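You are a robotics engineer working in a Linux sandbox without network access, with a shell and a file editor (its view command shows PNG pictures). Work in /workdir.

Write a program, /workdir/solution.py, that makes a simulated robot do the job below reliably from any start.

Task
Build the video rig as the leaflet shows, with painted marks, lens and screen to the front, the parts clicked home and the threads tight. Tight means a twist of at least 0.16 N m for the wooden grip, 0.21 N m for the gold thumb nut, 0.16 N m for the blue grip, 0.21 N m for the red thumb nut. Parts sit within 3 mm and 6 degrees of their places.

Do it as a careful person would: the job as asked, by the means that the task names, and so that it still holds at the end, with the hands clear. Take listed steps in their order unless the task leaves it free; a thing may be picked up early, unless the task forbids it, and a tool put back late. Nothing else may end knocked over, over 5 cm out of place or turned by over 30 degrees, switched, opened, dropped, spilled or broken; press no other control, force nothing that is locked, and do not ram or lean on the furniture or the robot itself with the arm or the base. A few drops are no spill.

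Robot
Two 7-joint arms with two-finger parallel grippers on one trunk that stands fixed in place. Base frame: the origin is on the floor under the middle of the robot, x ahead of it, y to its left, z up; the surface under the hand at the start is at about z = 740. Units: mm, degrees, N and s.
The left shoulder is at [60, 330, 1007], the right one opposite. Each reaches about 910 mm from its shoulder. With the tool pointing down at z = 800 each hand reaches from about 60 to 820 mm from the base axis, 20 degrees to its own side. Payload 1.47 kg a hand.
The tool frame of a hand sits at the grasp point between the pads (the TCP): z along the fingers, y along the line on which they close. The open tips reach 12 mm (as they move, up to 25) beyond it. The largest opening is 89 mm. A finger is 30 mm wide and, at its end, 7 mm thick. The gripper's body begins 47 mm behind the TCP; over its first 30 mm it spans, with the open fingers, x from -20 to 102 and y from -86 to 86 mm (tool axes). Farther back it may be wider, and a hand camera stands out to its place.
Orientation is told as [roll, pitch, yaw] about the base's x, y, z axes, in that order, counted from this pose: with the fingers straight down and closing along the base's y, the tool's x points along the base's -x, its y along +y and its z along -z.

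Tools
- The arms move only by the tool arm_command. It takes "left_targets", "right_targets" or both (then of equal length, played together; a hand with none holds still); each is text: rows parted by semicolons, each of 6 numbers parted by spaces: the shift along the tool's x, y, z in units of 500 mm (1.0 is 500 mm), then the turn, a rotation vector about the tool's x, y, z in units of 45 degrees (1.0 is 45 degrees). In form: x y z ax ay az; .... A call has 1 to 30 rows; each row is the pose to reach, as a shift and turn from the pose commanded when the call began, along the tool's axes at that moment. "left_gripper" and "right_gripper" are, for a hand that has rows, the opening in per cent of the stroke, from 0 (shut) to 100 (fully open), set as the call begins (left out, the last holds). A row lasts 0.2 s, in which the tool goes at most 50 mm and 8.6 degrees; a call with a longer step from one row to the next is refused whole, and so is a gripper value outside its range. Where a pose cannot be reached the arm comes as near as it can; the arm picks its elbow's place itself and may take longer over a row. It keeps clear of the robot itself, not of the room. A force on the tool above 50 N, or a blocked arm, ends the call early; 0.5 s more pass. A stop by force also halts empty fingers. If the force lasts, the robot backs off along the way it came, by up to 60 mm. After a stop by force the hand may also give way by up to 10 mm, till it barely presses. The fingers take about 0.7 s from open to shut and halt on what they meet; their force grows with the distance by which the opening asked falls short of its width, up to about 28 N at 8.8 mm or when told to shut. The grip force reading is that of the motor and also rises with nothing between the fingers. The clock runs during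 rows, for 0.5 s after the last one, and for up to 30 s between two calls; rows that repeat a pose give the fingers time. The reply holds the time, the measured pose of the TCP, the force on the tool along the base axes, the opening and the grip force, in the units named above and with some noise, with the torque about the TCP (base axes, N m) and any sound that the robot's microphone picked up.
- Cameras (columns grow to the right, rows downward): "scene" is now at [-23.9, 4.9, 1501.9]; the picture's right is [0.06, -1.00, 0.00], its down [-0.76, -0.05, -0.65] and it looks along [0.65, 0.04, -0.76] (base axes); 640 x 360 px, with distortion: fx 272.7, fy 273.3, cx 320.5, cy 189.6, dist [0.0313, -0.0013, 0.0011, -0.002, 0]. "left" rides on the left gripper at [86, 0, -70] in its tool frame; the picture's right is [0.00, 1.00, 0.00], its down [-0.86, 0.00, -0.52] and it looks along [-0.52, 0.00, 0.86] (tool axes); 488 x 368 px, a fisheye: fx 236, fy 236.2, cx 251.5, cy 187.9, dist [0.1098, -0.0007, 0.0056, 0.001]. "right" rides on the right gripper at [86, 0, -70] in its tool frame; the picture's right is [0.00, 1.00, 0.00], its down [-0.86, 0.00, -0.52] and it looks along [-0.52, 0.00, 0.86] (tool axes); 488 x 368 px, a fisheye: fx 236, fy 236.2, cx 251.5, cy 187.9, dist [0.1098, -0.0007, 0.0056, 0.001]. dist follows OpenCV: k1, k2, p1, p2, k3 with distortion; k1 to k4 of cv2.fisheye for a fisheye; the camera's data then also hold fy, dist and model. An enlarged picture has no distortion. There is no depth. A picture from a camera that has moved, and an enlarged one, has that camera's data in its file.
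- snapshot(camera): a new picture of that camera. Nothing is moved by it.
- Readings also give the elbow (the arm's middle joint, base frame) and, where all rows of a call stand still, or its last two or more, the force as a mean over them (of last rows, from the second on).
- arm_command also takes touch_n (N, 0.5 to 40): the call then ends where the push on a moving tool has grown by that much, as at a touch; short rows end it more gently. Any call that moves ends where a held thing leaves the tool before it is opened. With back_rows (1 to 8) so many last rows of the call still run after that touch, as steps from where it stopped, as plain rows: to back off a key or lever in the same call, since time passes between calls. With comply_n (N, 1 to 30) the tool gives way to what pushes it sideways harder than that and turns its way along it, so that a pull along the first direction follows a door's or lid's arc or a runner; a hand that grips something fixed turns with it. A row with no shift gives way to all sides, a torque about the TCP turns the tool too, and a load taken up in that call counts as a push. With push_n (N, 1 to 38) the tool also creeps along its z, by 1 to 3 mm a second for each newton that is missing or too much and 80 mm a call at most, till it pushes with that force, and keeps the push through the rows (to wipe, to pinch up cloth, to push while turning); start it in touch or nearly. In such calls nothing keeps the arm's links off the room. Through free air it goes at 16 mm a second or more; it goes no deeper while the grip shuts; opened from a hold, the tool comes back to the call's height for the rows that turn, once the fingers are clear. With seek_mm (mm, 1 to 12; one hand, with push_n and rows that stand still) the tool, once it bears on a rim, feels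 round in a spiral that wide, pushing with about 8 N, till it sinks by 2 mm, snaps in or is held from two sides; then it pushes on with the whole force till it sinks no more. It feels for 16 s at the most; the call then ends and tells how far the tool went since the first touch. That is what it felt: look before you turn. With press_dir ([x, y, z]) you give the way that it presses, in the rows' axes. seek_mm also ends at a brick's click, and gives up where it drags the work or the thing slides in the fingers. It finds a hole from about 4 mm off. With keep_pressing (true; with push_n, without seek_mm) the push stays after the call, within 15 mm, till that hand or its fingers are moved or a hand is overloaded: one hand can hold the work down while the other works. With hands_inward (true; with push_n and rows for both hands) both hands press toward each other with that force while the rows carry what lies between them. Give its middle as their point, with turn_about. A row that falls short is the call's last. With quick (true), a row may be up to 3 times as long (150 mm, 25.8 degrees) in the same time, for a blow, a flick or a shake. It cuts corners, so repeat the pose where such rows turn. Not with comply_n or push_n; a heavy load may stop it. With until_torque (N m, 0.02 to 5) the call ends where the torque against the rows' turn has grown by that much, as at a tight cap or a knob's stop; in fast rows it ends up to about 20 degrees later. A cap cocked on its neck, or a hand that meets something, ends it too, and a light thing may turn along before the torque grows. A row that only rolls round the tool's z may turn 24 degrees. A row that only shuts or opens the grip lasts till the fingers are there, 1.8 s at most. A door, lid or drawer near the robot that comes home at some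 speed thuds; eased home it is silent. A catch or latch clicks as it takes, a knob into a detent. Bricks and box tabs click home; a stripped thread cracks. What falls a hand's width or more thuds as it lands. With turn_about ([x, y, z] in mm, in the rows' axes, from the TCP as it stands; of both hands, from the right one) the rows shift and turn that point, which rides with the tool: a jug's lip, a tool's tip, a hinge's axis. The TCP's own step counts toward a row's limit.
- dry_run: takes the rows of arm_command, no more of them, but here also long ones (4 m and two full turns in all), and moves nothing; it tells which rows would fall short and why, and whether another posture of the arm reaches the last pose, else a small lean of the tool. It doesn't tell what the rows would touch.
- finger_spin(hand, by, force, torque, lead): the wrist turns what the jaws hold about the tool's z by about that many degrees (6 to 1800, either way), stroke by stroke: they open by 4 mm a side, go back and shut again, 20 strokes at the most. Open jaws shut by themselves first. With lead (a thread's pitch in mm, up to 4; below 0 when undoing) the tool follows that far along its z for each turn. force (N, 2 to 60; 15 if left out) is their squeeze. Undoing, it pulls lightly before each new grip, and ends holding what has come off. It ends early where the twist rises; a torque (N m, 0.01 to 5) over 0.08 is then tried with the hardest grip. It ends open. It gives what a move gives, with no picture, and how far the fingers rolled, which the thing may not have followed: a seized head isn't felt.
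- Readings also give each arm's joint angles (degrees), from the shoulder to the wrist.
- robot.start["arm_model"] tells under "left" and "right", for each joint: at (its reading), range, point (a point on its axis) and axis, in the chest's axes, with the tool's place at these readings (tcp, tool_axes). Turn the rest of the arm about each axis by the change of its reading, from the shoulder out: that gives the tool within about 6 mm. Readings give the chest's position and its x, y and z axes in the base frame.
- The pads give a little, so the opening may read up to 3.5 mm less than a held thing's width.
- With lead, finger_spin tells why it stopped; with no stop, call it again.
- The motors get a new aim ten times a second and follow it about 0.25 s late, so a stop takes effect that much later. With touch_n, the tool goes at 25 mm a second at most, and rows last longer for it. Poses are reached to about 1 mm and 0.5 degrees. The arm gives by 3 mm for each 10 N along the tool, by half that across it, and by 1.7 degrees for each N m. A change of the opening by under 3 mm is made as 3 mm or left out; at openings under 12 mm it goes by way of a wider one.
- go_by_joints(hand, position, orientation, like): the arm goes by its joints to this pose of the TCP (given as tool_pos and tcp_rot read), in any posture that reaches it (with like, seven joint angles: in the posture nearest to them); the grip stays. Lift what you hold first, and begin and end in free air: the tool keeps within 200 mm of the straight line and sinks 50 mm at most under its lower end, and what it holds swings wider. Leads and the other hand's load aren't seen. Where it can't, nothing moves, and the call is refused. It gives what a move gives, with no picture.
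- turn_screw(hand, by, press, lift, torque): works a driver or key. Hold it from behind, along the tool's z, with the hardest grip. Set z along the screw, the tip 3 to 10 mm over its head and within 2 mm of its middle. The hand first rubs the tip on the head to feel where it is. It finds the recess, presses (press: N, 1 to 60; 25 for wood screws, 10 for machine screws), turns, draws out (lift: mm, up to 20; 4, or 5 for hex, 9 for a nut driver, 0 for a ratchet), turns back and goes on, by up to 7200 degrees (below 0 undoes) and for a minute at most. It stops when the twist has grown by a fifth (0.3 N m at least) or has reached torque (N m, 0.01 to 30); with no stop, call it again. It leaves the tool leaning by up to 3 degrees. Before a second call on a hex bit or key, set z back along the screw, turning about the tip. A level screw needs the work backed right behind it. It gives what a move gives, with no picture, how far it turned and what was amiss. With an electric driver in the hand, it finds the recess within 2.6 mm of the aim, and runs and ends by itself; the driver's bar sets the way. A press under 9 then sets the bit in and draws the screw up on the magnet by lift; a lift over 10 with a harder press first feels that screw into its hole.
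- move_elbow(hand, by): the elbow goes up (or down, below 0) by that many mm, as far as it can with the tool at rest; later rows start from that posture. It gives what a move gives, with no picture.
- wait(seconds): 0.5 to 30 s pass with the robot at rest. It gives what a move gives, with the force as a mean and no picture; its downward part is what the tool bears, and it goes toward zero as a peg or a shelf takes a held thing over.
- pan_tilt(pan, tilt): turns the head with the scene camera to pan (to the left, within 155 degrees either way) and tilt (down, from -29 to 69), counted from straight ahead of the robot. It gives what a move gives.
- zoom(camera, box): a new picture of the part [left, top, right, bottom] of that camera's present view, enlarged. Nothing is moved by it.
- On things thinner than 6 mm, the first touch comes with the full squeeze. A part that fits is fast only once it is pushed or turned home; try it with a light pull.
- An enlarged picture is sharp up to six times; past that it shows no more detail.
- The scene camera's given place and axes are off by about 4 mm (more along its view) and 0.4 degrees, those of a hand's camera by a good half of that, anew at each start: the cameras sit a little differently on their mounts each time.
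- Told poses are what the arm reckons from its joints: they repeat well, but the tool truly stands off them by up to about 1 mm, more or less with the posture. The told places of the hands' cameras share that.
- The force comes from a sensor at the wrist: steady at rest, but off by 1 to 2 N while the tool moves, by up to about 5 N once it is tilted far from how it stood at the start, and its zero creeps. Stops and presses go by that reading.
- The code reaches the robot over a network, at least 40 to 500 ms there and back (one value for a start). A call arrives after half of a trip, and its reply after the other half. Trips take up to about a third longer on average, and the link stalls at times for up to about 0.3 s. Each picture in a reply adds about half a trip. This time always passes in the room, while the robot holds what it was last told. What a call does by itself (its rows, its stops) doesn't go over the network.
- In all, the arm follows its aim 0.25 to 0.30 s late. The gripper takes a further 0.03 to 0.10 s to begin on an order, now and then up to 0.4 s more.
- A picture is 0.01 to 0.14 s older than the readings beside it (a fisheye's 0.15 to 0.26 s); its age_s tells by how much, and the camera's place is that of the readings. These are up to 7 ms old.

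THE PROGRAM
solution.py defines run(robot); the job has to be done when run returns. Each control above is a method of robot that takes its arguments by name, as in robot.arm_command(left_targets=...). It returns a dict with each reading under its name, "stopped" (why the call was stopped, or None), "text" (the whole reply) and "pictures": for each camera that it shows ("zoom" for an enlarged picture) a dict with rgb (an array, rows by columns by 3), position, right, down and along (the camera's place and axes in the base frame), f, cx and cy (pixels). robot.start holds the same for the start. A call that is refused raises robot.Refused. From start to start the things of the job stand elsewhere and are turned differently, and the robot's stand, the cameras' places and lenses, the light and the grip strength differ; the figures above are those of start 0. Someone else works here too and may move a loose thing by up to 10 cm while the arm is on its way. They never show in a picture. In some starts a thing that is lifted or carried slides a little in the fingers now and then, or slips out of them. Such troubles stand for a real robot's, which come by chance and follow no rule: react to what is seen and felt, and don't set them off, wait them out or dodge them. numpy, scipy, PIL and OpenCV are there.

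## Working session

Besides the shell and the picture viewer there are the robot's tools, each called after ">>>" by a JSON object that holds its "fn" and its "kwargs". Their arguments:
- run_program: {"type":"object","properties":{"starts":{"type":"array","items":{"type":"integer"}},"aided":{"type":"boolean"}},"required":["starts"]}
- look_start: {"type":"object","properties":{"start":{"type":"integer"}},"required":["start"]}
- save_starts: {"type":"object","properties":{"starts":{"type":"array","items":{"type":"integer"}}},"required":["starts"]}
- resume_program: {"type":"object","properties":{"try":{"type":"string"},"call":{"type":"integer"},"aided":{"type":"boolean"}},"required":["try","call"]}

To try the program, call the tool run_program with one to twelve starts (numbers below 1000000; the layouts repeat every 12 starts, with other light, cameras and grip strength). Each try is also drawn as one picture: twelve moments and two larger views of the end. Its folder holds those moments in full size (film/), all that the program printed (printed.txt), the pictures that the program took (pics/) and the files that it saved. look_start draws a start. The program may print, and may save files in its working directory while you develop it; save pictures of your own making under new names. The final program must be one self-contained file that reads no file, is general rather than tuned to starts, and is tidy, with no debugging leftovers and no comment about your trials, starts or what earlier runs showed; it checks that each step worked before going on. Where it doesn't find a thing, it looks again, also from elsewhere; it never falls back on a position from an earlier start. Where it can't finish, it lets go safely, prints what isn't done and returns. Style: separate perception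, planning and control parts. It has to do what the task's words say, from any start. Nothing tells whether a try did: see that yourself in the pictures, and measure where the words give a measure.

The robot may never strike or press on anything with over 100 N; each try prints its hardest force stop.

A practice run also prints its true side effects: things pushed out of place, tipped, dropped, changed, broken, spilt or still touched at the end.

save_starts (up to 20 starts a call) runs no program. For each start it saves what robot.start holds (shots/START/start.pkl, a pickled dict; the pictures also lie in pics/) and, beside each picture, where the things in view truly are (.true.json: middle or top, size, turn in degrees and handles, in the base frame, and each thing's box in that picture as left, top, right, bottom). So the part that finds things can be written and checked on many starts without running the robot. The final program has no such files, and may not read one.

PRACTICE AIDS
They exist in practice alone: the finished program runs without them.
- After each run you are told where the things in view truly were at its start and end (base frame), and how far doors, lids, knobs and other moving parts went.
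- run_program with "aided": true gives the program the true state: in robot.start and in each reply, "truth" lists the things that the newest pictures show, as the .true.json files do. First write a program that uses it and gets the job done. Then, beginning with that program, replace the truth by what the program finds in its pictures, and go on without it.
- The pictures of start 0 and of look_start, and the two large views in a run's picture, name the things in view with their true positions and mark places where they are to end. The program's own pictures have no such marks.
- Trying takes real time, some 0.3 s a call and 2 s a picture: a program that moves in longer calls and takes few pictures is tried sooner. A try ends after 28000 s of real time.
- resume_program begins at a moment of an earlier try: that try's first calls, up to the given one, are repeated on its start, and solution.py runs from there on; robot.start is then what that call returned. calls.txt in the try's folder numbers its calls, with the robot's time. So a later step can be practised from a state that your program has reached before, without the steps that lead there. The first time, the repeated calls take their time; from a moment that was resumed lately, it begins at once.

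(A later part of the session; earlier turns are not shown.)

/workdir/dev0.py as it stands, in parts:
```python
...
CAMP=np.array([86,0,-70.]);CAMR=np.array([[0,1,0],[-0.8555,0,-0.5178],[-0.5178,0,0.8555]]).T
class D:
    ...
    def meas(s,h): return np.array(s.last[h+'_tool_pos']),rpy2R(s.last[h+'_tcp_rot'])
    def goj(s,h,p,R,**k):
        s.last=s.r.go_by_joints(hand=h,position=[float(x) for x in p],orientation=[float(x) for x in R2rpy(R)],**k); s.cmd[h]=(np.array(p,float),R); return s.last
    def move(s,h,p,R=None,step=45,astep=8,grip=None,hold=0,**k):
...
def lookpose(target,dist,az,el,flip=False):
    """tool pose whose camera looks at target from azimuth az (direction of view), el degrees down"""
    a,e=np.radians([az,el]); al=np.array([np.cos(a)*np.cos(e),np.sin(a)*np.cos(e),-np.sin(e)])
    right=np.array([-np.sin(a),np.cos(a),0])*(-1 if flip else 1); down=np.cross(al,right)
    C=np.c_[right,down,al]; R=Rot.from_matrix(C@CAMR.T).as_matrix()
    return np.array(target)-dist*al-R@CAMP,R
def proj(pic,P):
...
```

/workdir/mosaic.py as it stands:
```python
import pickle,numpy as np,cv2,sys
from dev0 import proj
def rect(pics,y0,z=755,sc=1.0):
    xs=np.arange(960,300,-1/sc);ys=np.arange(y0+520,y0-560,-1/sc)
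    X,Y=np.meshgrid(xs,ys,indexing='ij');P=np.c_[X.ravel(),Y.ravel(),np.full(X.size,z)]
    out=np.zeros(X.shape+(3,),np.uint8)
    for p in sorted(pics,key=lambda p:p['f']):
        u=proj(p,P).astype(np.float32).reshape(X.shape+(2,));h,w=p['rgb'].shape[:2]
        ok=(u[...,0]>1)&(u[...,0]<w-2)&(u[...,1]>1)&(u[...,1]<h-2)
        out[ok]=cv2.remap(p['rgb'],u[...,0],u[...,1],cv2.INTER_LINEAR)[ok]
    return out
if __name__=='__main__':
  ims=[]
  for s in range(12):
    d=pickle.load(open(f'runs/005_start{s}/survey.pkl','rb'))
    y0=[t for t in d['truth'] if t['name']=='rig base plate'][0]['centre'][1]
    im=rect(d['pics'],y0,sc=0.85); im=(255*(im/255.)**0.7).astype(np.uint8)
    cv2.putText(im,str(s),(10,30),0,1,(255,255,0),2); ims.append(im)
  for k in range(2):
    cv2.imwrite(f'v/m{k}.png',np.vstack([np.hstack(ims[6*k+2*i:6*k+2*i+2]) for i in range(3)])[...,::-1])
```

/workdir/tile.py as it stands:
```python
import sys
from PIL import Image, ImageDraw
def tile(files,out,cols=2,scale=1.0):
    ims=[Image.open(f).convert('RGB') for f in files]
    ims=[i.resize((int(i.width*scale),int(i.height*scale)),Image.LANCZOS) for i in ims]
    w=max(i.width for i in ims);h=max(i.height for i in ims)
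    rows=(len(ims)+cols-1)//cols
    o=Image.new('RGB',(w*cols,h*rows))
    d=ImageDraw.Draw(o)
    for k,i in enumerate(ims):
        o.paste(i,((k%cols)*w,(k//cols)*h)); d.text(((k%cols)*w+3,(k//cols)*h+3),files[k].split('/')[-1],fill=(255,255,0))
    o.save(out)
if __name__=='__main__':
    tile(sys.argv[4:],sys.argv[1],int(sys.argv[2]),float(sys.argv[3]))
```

View /workdir/v/m0.png

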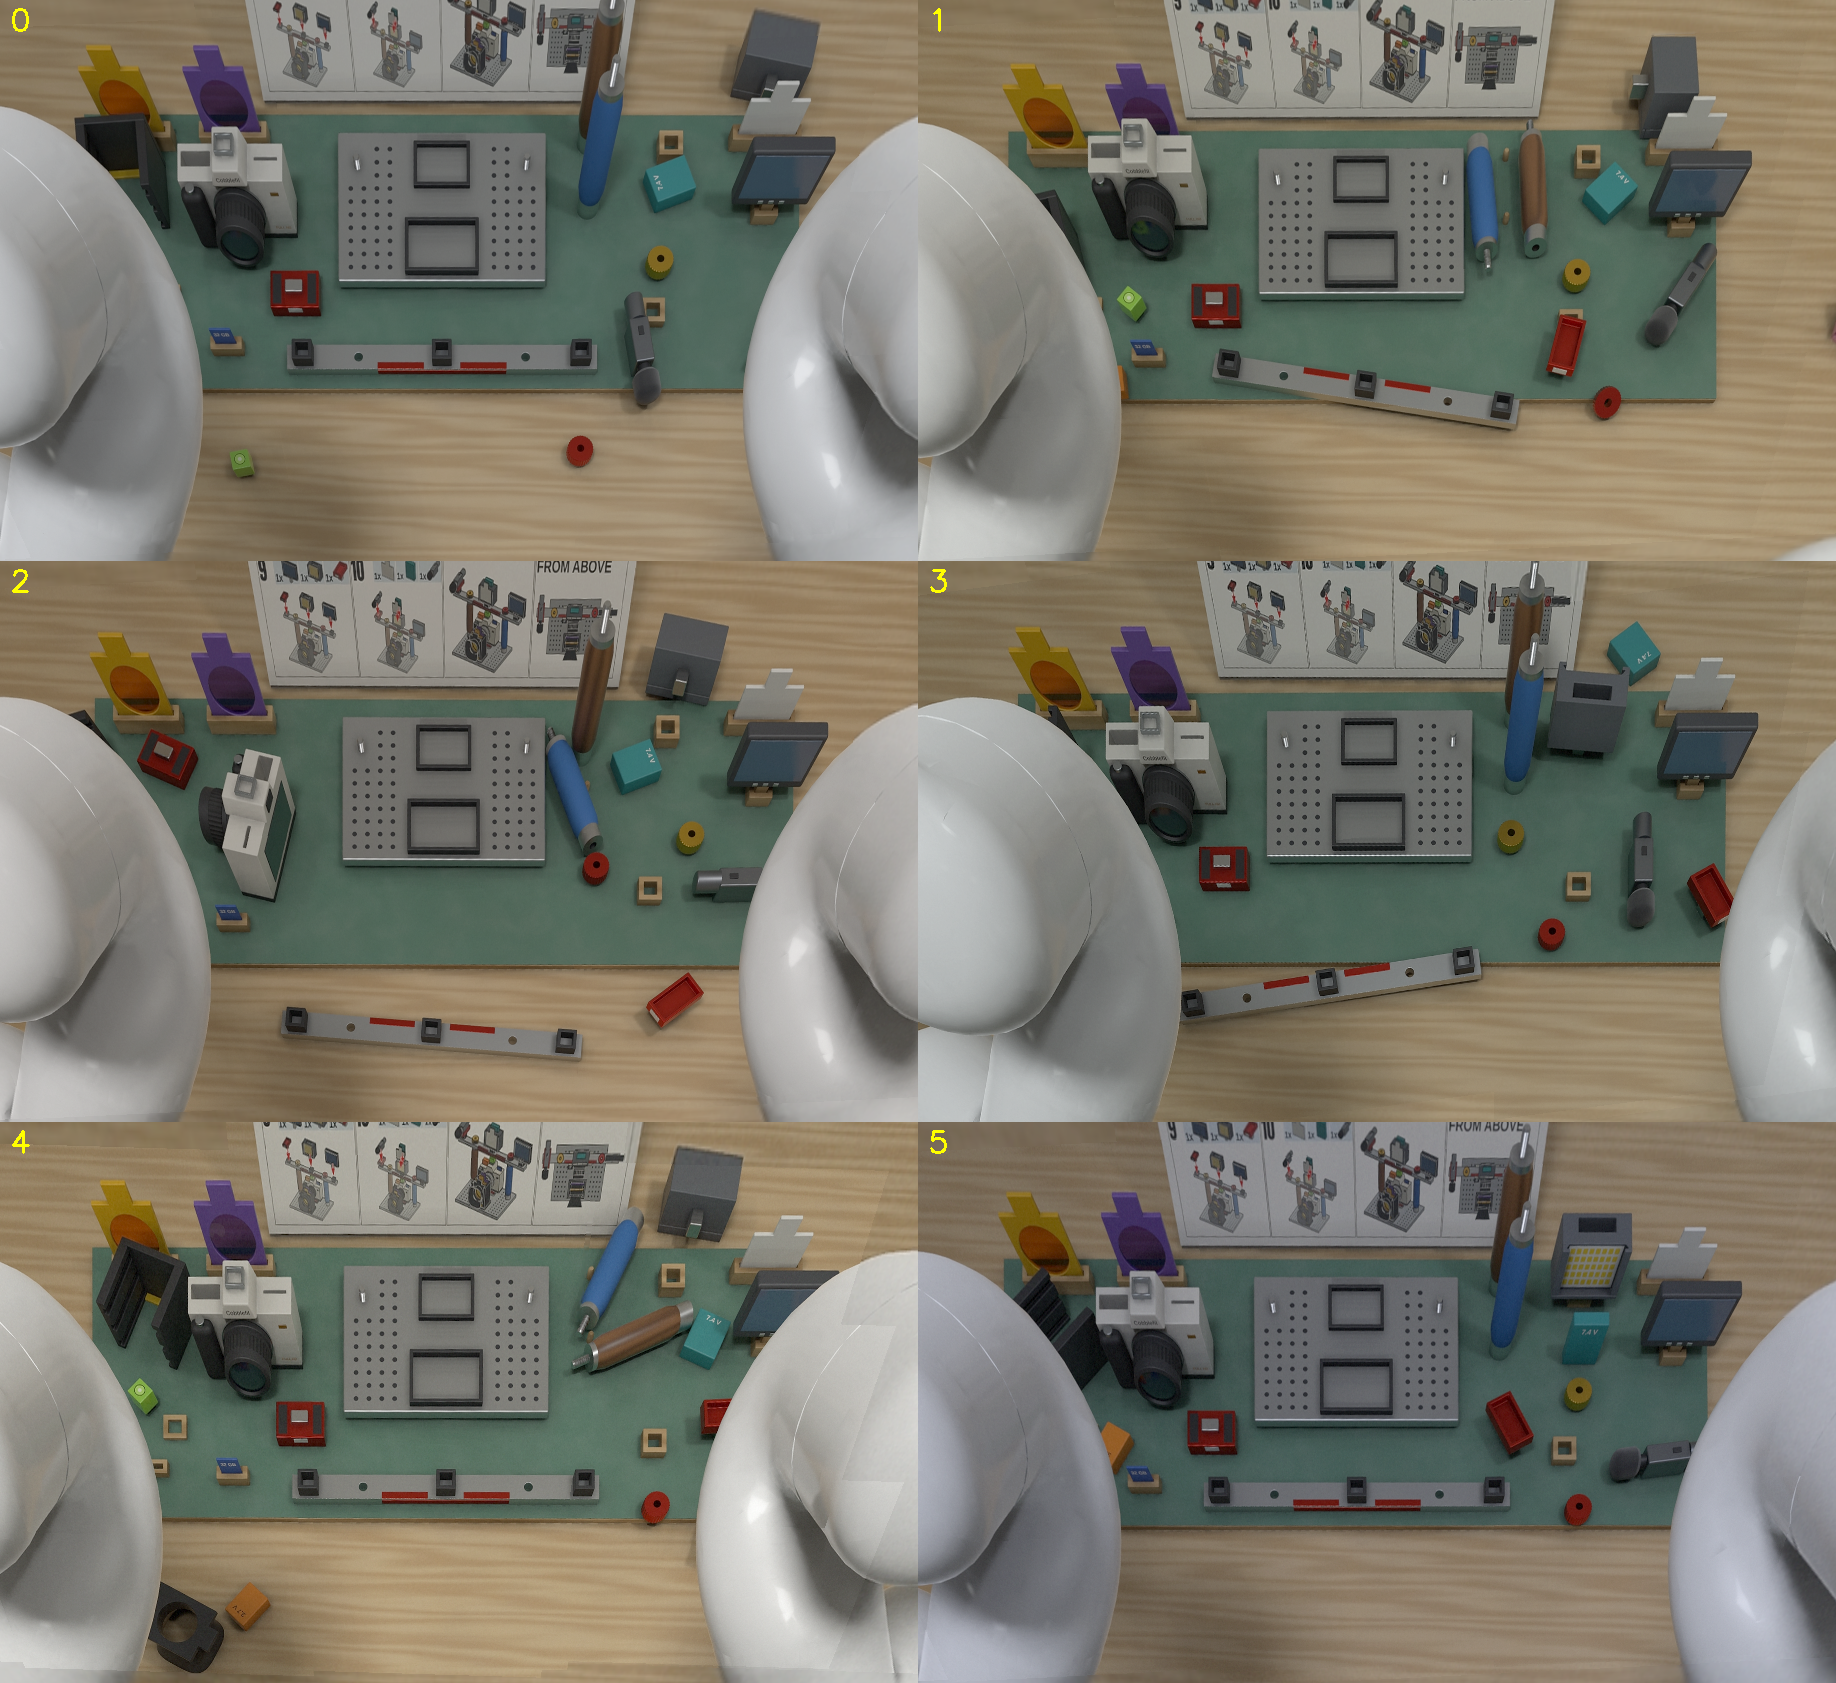

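View /workdir/v/m1.png

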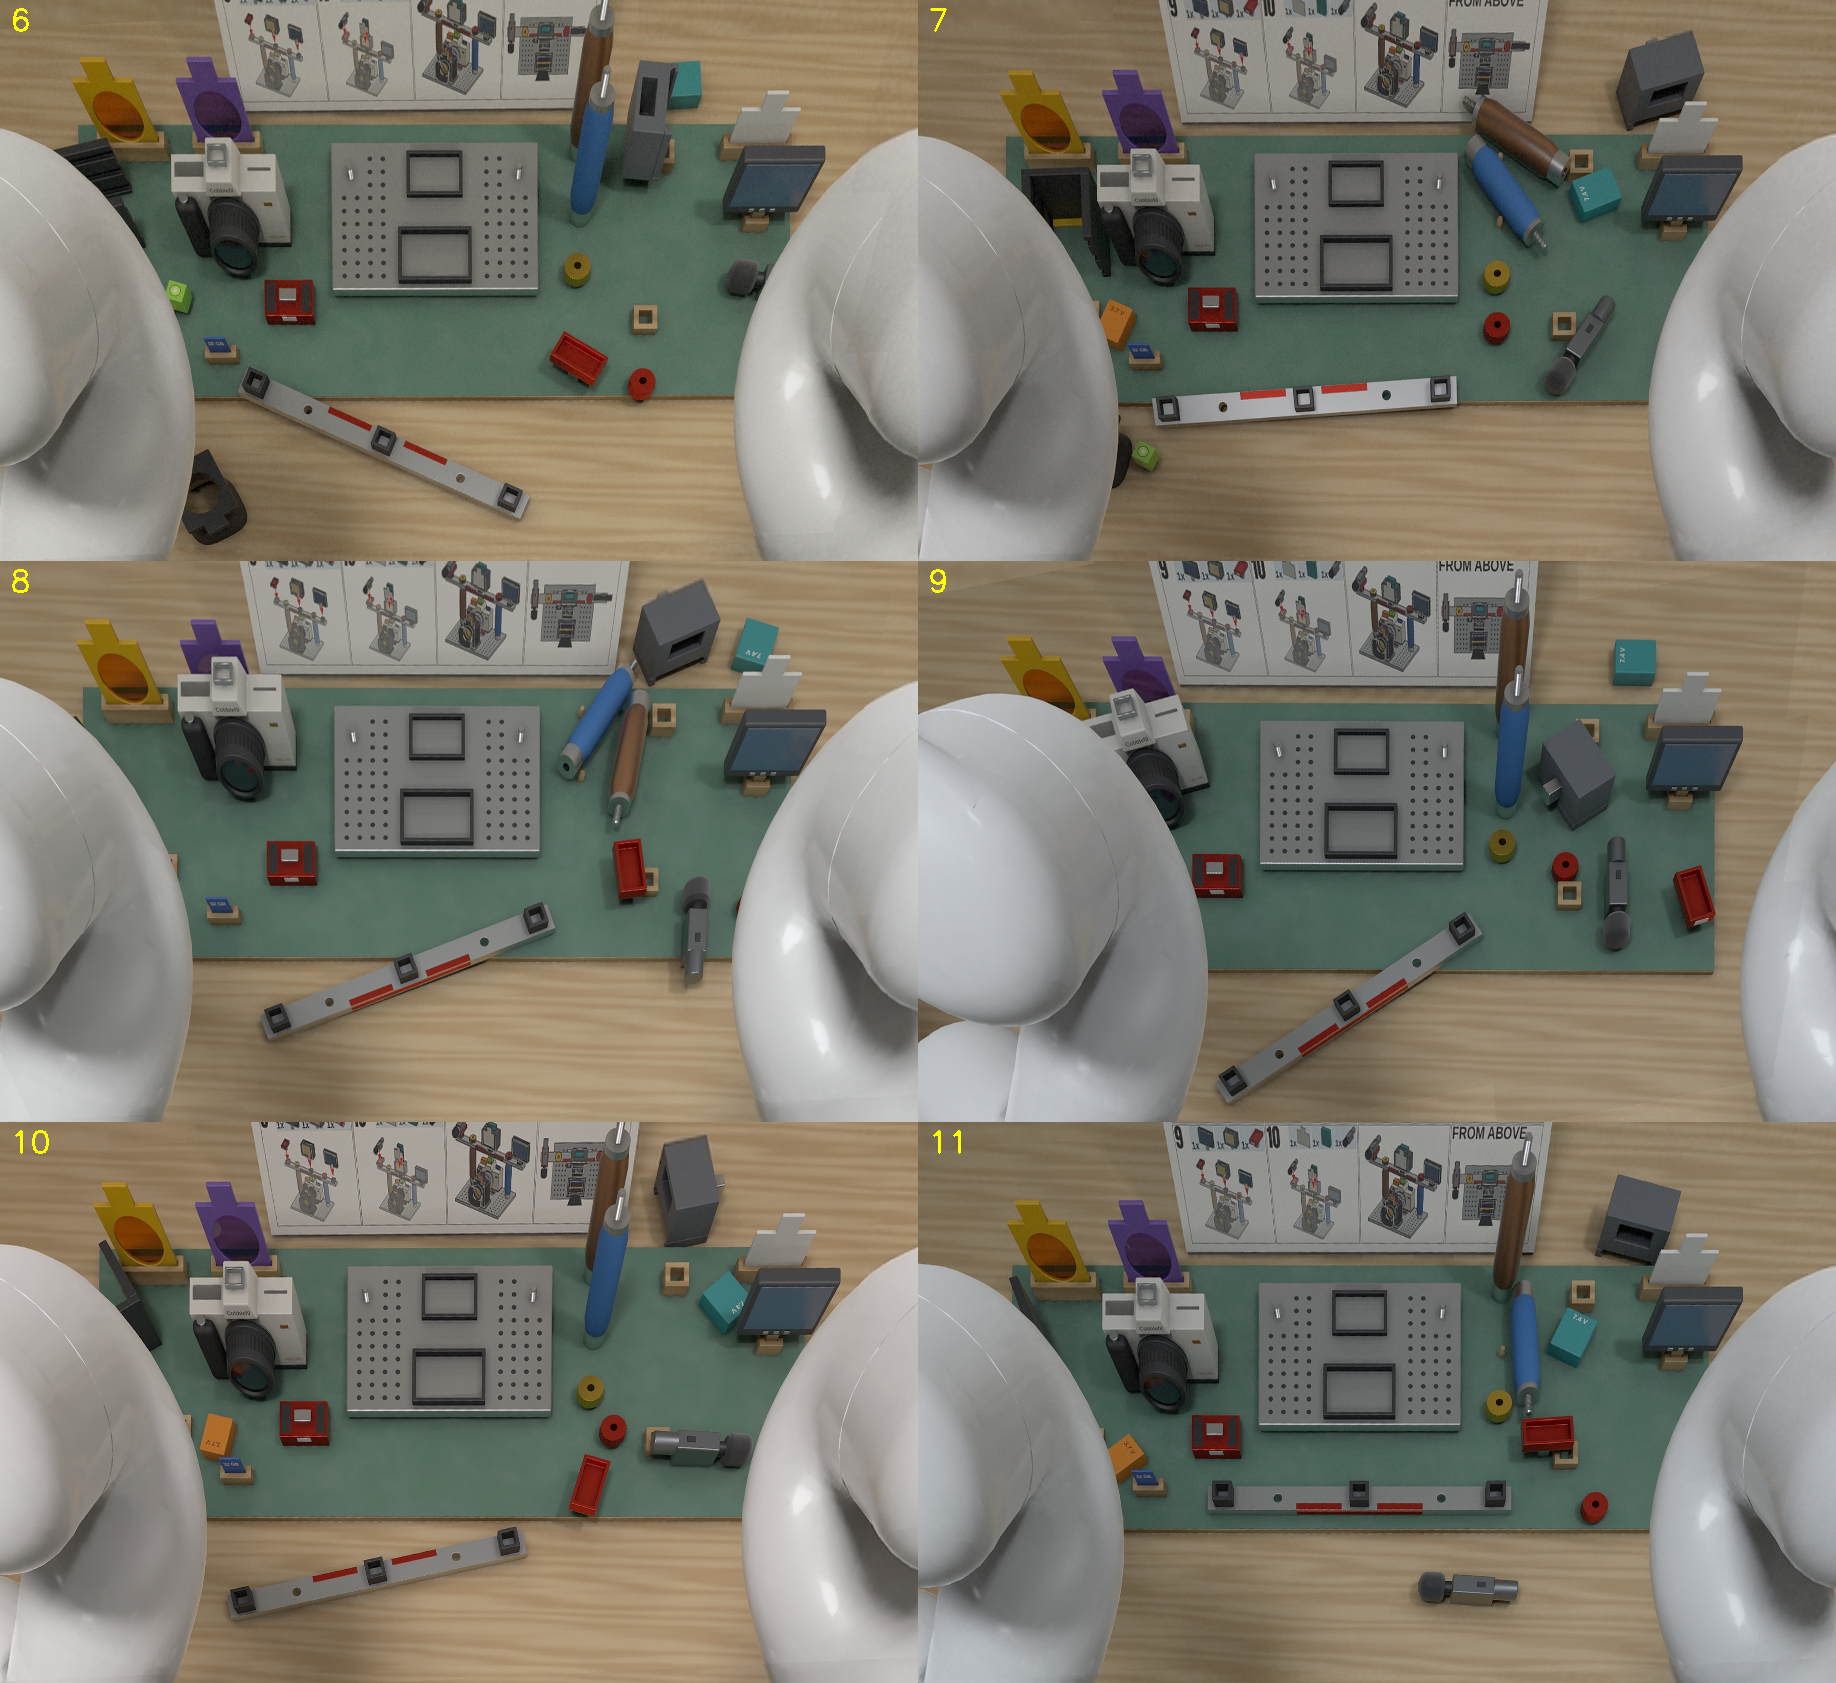

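```bash
cd /workdir
mkdir -p src; cat > dkin.py <<'E'
import numpy as np
def Rz(a):
    a=np.asarray(a,float);c,s=np.cos(a),np.sin(a);R=np.zeros(a.shape+(3,3));R[...,0,0]=c;R[...,1,1]=c;R[...,0,1]=-s;R[...,1,0]=s;R[...,2,2]=1;return R
def Ry(a):
    a=np.asarray(a,float);c,s=np.cos(a),np.sin(a);R=np.zeros(a.shape+(3,3));R[...,0,0]=c;R[...,2,2]=c;R[...,0,2]=s;R[...,2,0]=-s;R[...,1,1]=1;return R
U=np.array([52.5,0,293]);F=np.array([-77.5,0,342.5]);H=np.array([-76,0,246.8]);T0=np.diag([-1.,-1,1])
LO=np.radians([-175,-116,-175,-3,-175,-95,-175]);HI=np.radians([175,118,175,181,175,178,175])
def S(h):return np.array([60,330 if h=='left' else -330,1007.])
def SG(h):return np.array([-1,1,-1,1,-1,1,-1.]) if h=='left' else np.ones(7)
def fk(h,q):
    q=np.radians(q)*SG(h);R3=Rz(q[0])@Ry(q[1])@Rz(q[2]);E=S(h)+R3@U;R4=R3@Ry(q[3]);W=E+R4@F;R6=R4@Rz(q[4])@Ry(q[5]);return W+R6@H,R6@Rz(q[6])@T0,E,W
def ik(h,p,R):
    q7=np.radians(np.arange(-172,173,2.));R6=R@T0@Rz(-q7);v=p-R6@H-S(h);L1,L2=np.linalg.norm(U),np.linalg.norm(F)
    c=((v*v).sum(1)-L1*L1-L2*L2)/(2*L1*L2);ok=abs(c)<1;q7,R6,v,c=q7[ok],R6[ok],v[ok],c[ok]
    q4=np.arctan2(52.5,293)+np.arctan2(77.5,342.5)+np.arccos(c);v4=Ry(-q4)@U+F;v6=np.einsum('nji,nj->ni',R6,v);out=[]
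    k=v4[:,2]/np.hypot(v6[:,0],v6[:,2]);ok=abs(k)<1
    for s in(1,-1):
        q6=np.arctan2(-v6[:,0],v6[:,2])+s*np.arccos(np.clip(k,-1,1));q5=np.arctan2(v4[:,1],v4[:,0])-np.arctan2(v6[:,1],np.cos(q6)*v6[:,0]+np.sin(q6)*v6[:,2])
        R3=R6@Ry(-q6)@Rz(-q5)@Ry(-q4)
        for t in(1,-1):
            q2=t*np.arccos(np.clip(R3[:,2,2],-1,1));q1=np.arctan2(t*R3[:,1,2],t*R3[:,0,2]);q3=np.arctan2(t*R3[:,2,1],-t*R3[:,2,0])
            out.append(np.c_[q1,q2,q3,q4,q5,q6,q7,R3@U][ok])
    o=np.vstack(out);q=(o[:,:7]+np.pi)%(2*np.pi)-np.pi;ok=((q>LO+.05)&(q<HI-.05)).all(1)
    return np.degrees(q[ok])*SG(h),o[ok,7:]+S(h)
def best(h,p,R):
    q,E=ik(h,p,R)
    if not len(q):return None
    sg=1 if h=='left' else -1
    c=-(E[:,2]-1007)-0.35*sg*E[:,1]+0.5*abs(q[:,4])+0.3*abs(q[:,2])+0.3*abs(q[:,0]-30)
    return q[np.argmin(c)]
if __name__=='__main__':
    np.set_printoptions(precision=1,suppress=True,linewidth=150)
    print(fk('left',[27.0, -6.7, 1.7, 116.2, 0.2, 70.5, -151.4]),fk('right',[76.5, -39.0, -42.9, 121.5, -25.4, 89.1, -139.0]))
    R0=np.diag([-1.,1,-1])
    for h,p in(('left',[447.9, 117.1, 1015.9]),('right',[397.2, -237.8, 1077.4]),('left',[735,125,890]),('right',[735,-65,890])):
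        q=best(h,np.array(p),R0);print(q,q is not None and fk(h,q)[0])
E
python3 dkin.py
cat >> dev0.py <<'E'
import dkin
PARK={'left':[62.3,-72.9,-51.4,119.3,-53.3,112.1,-165.1],'right':[62.2,-72.9,-51.1,119.5,-53.6,112.0,-164.9]}
def park(d,h):
    p,R=dkin.fk(h,PARK[h])[:2]; d.goj(h,p,R,like=PARK[h])
def campic(d,h):
    p,R=d.meas(h);C=R@CAMR;b=d.r.start['pictures'][h]
    return dict(b,position=p+R@CAMP,right=C[:,0],down=C[:,1],along=C[:,2])
def shoot(d,h,target,rad,tag):
    c=campic(d,h);u=proj(c,np.array(target,float))[0];r=max(40,236*rad/np.linalg.norm(c['position']-target))
    pic=d.r.zoom(camera=h,box=[int(max(0,u[0]-r)),int(max(0,u[1]-r)),int(min(488,u[0]+r)),int(min(368,u[1]+r))])['pictures']['zoom']
    pic=dict(pic,tag=tag,cam=h,target=np.array(target,float),last={k:v for k,v in d.last.items() if k not in('pictures','text')});d.shots.append(pic);return pic
def view(d,h,target,rad,tag,dist,az,el,flips=(False,True)):
    for flip in flips:
        p,R=lookpose(target,dist,az,el,flip);q=dkin.best(h,p,R)
        if q is not None and q[3]>32:break
    else: print('noik',tag,az,el);return
    try:
        p0,Q0=d.cmd[h]
        if p0[2]<1000:
            up=np.array([p0[0]-30,p0[1],1020]);d.move(h,up)
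        up=np.array([p[0]-30,p[1],max(p[2],1020)]);q=dkin.best(h,up,R)
        if q is None: print('noup',tag,az,el);return
        d.goj(h,up,R,like=[float(x) for x in q]);d.move(h,p,R,hold=2)
    except d.r.Refused as e: print('refused',tag,az,el,e);return
    return shoot(d,h,target,rad,tag)
E
cat > solution.py <<'E'
import sys; sys.path.insert(0,'/workdir')
from dev0 import *
def run(robot):
    d=D(robot)
    T={t['name']:np.array(t['centre']) for t in robot.start['truth']}
    b=T['rig base plate']
    for h,sg in(('left',-1),('right',1)):
        park(d,'right' if h=='left' else 'left')
        for az,el,dist,fl in((0,50,300,False),(sg*40,60,260,False),(sg*30,65,330,True),(-sg*30,55,260,True),(sg*70,75,240,True),(0,80,220,True)):
            view(d,h,b,135,'base',dist,az,el,(fl,))
        if h=='left':
            L=[('camera',T['white camera'],72),('release',T['release plate'],40),('yellow',T['yellow filter'],60),('card',T['memory card'],30),('level',T['bubble level'],25),('hood',T['lens hood'],60),('holder',T['filter holder'],62),('orange',T['orange battery'],35),('bar',T['top bar']+[0,130,0],62)]
        else:
            L=[('light',[780,-230,790],55),('diffuser',T['white diffuser'],50),('monitor',[690,-335,785],62),('teal',[700,-230,770],40),('gold',T['gold thumb nut'],25),('mount',[598,-150,760],45),('mic',[560,-335,760],65),('grip',T['blue grip'],90)]
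        for n,c,r in L:
            for az,el in((0,35),(0,80),(sg*60,45),(-sg*50,50)):
                view(d,h,c,r,n,230 if n not in('grip','camera','light') else 270,az,el)
    pickle.dump(d.shots,open('shots.pkl','wb'))
E
```

```text
(array([ 448. ,  116.8, 1016. ]), array([[-1.,  0.,  0.],
       [ 0.,  1.,  0.],
       [-0.,  0., -1.]]), array([  75.3,  320.5, 1304.1]), array([ 381.3,  153.2, 1262.8])) (array([ 397.5, -238.1, 1077.9]), array([[-1., -0.,  0.],
       [-0.,  1.,  0.],
       [-0.,  0., -1.]]), array([  58.7, -488.6, 1258.9]), array([ 339.6, -288.3, 1324.5]))
[  41.4   -6.9  -11.9  116.3   -1.5   70.5 -150. ] [ 447.9  117.1 1015.9]
[  29.1  -25.6  -10.8  122.9   -4.7   82.3 -160. ] [ 397.2 -237.8 1077.4]
[  15.4   59.7    4.1   38.7   -3.6   81.7 -162. ] [735. 125. 890.]
None False
```

>>> {"fn": "run_program", "kwargs": {"starts": [5], "aided": true}}

```text
start 5: the program ran to its end; ended at 594 s after 313 calls; force stops 0; side effects: none; picture: runs/006_start5/film.png
truly, at the start (base frame, mm): rig base plate middle [695.0, 30.0, 760.0], turned -90.0 degrees; yellow filter middle [780.0, 380.0, 794.0], turned -90.0 degrees; purple filter middle [780.0, 270.0, 794.0], turned -90.0 degrees; lens hood middle [505.0, 399.0, 785.0], turned 90.0 degrees; top bar middle [525.0, 30.0, 759.0], turned -90.0 degrees; white diffuser middle [780.0, -345.0, 779.0], turned -90.0 degrees; release plate middle [600.0, 200.0, 758.0], turned -90.0 degrees; white camera middle [670.0, 255.0, 791.0], turned -90.0 degrees; orange battery middle [581.0, 318.0, 755.0], turned -120.0 degrees; memory card middle [540.0, 280.0, 764.0], turned -90.0 degrees; bubble level middle [450.0, 386.0, 751.0], turned -38.0 degrees; filter holder middle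 [694.0, 374.0, 774.0], turned 48.0 degrees; wooden grip middle [780.0, -140.0, 821.0], turned -90.0 degrees; gold thumb nut middle [644.0, -231.0, 755.0], turned -167.0 degrees; blue grip middle [705.0, -140.0, 821.0], turned -90.0 degrees; red thumb nut middle [507.0, -230.0, 755.0], turned -83.0 degrees
truly, at the end (base frame, mm): rig base plate middle [695.0, 30.0, 760.0], turned -90.0 degrees; yellow filter middle [780.0, 380.0, 794.0], turned -90.0 degrees; purple filter middle [780.0, 270.0, 794.0], turned -90.0 degrees; lens hood middle [505.0, 399.0, 785.0], turned 90.0 degrees; top bar middle [525.0, 30.0, 759.0], turned -90.0 degrees; white diffuser middle [780.0, -345.0, 779.0], turned -90.0 degrees; release plate middle [600.0, 200.0, 758.0], turned -90.0 degrees; white camera middle [670.0, 255.0, 791.0], turned -90.0 degrees; orange battery middle [581.0, 318.0, 755.0], turned -120.0 degrees; memory card middle [540.0, 280.0, 764.0], turned -90.0 degrees; bubble level middle [450.0, 386.0, 751.0], turned -38.0 degrees; filter holder middle [694.0, 374.0, 774.0], turned 48.0 degrees; wooden grip middle [780.0, -140.0, 821.0], turned -90.0 degrees; gold thumb nut middle [644.0, -231.0, 755.0], turned -167.0 degrees; blue grip middle [705.0, -140.0, 821.0], turned -90.0 degrees; red thumb nut middle [507.0, -230.0, 755.0], turned -83.0 degrees
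refused base 0 50 it found no way there; nothing moved
noup gold 0 80
```

```bash
cd /workdir; cat > sheet.py <<'E'
import pickle,numpy as np,cv2,sys
def upright(p):
    im=p['rgb']
    return im[::-1,::-1] if p['down'][2]>0 else im
def sheet(ims,out,cols=4,size=440,g=0.65,labels=None):
    o=[]
    for k,im in enumerate(ims):
        s=size/max(im.shape[:2]);im=cv2.resize(np.ascontiguousarray(im),None,fx=s,fy=s,interpolation=cv2.INTER_AREA if s<1 else cv2.INTER_CUBIC)
        c=np.zeros((size,size,3),np.uint8);c[:im.shape[0],:im.shape[1]]=(255*(im/255.)**g).astype(np.uint8)[:size,:size]
        if labels:cv2.putText(c,str(labels[k]),(4,16),0,.5,(255,255,0),1)
        o.append(c)
    while len(o)%cols:o.append(o[0]*0)
    cv2.imwrite(out,np.vstack([np.hstack(o[i:i+cols]) for i in range(0,len(o),cols)])[...,::-1])
if __name__=='__main__':
    S=pickle.load(open(sys.argv[1],'rb'));idx=[i for i,p in enumerate(S) if p['tag'] in sys.argv[3:]]
    sheet([upright(S[i]) for i in idx],sys.argv[2],labels=[f"{i} {S[i]['tag']}" for i in idx])
E
python3 sheet.py runs/006_start5/shots.pkl v/a.png camera release yellow card;python3 sheet.py runs/006_start5/shots.pkl v/b.png level hood holder bar; python3 sheet.py runs/006_start5/shots.pkl v/c.png light monitor mount mic
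```

```text
(no output)
```

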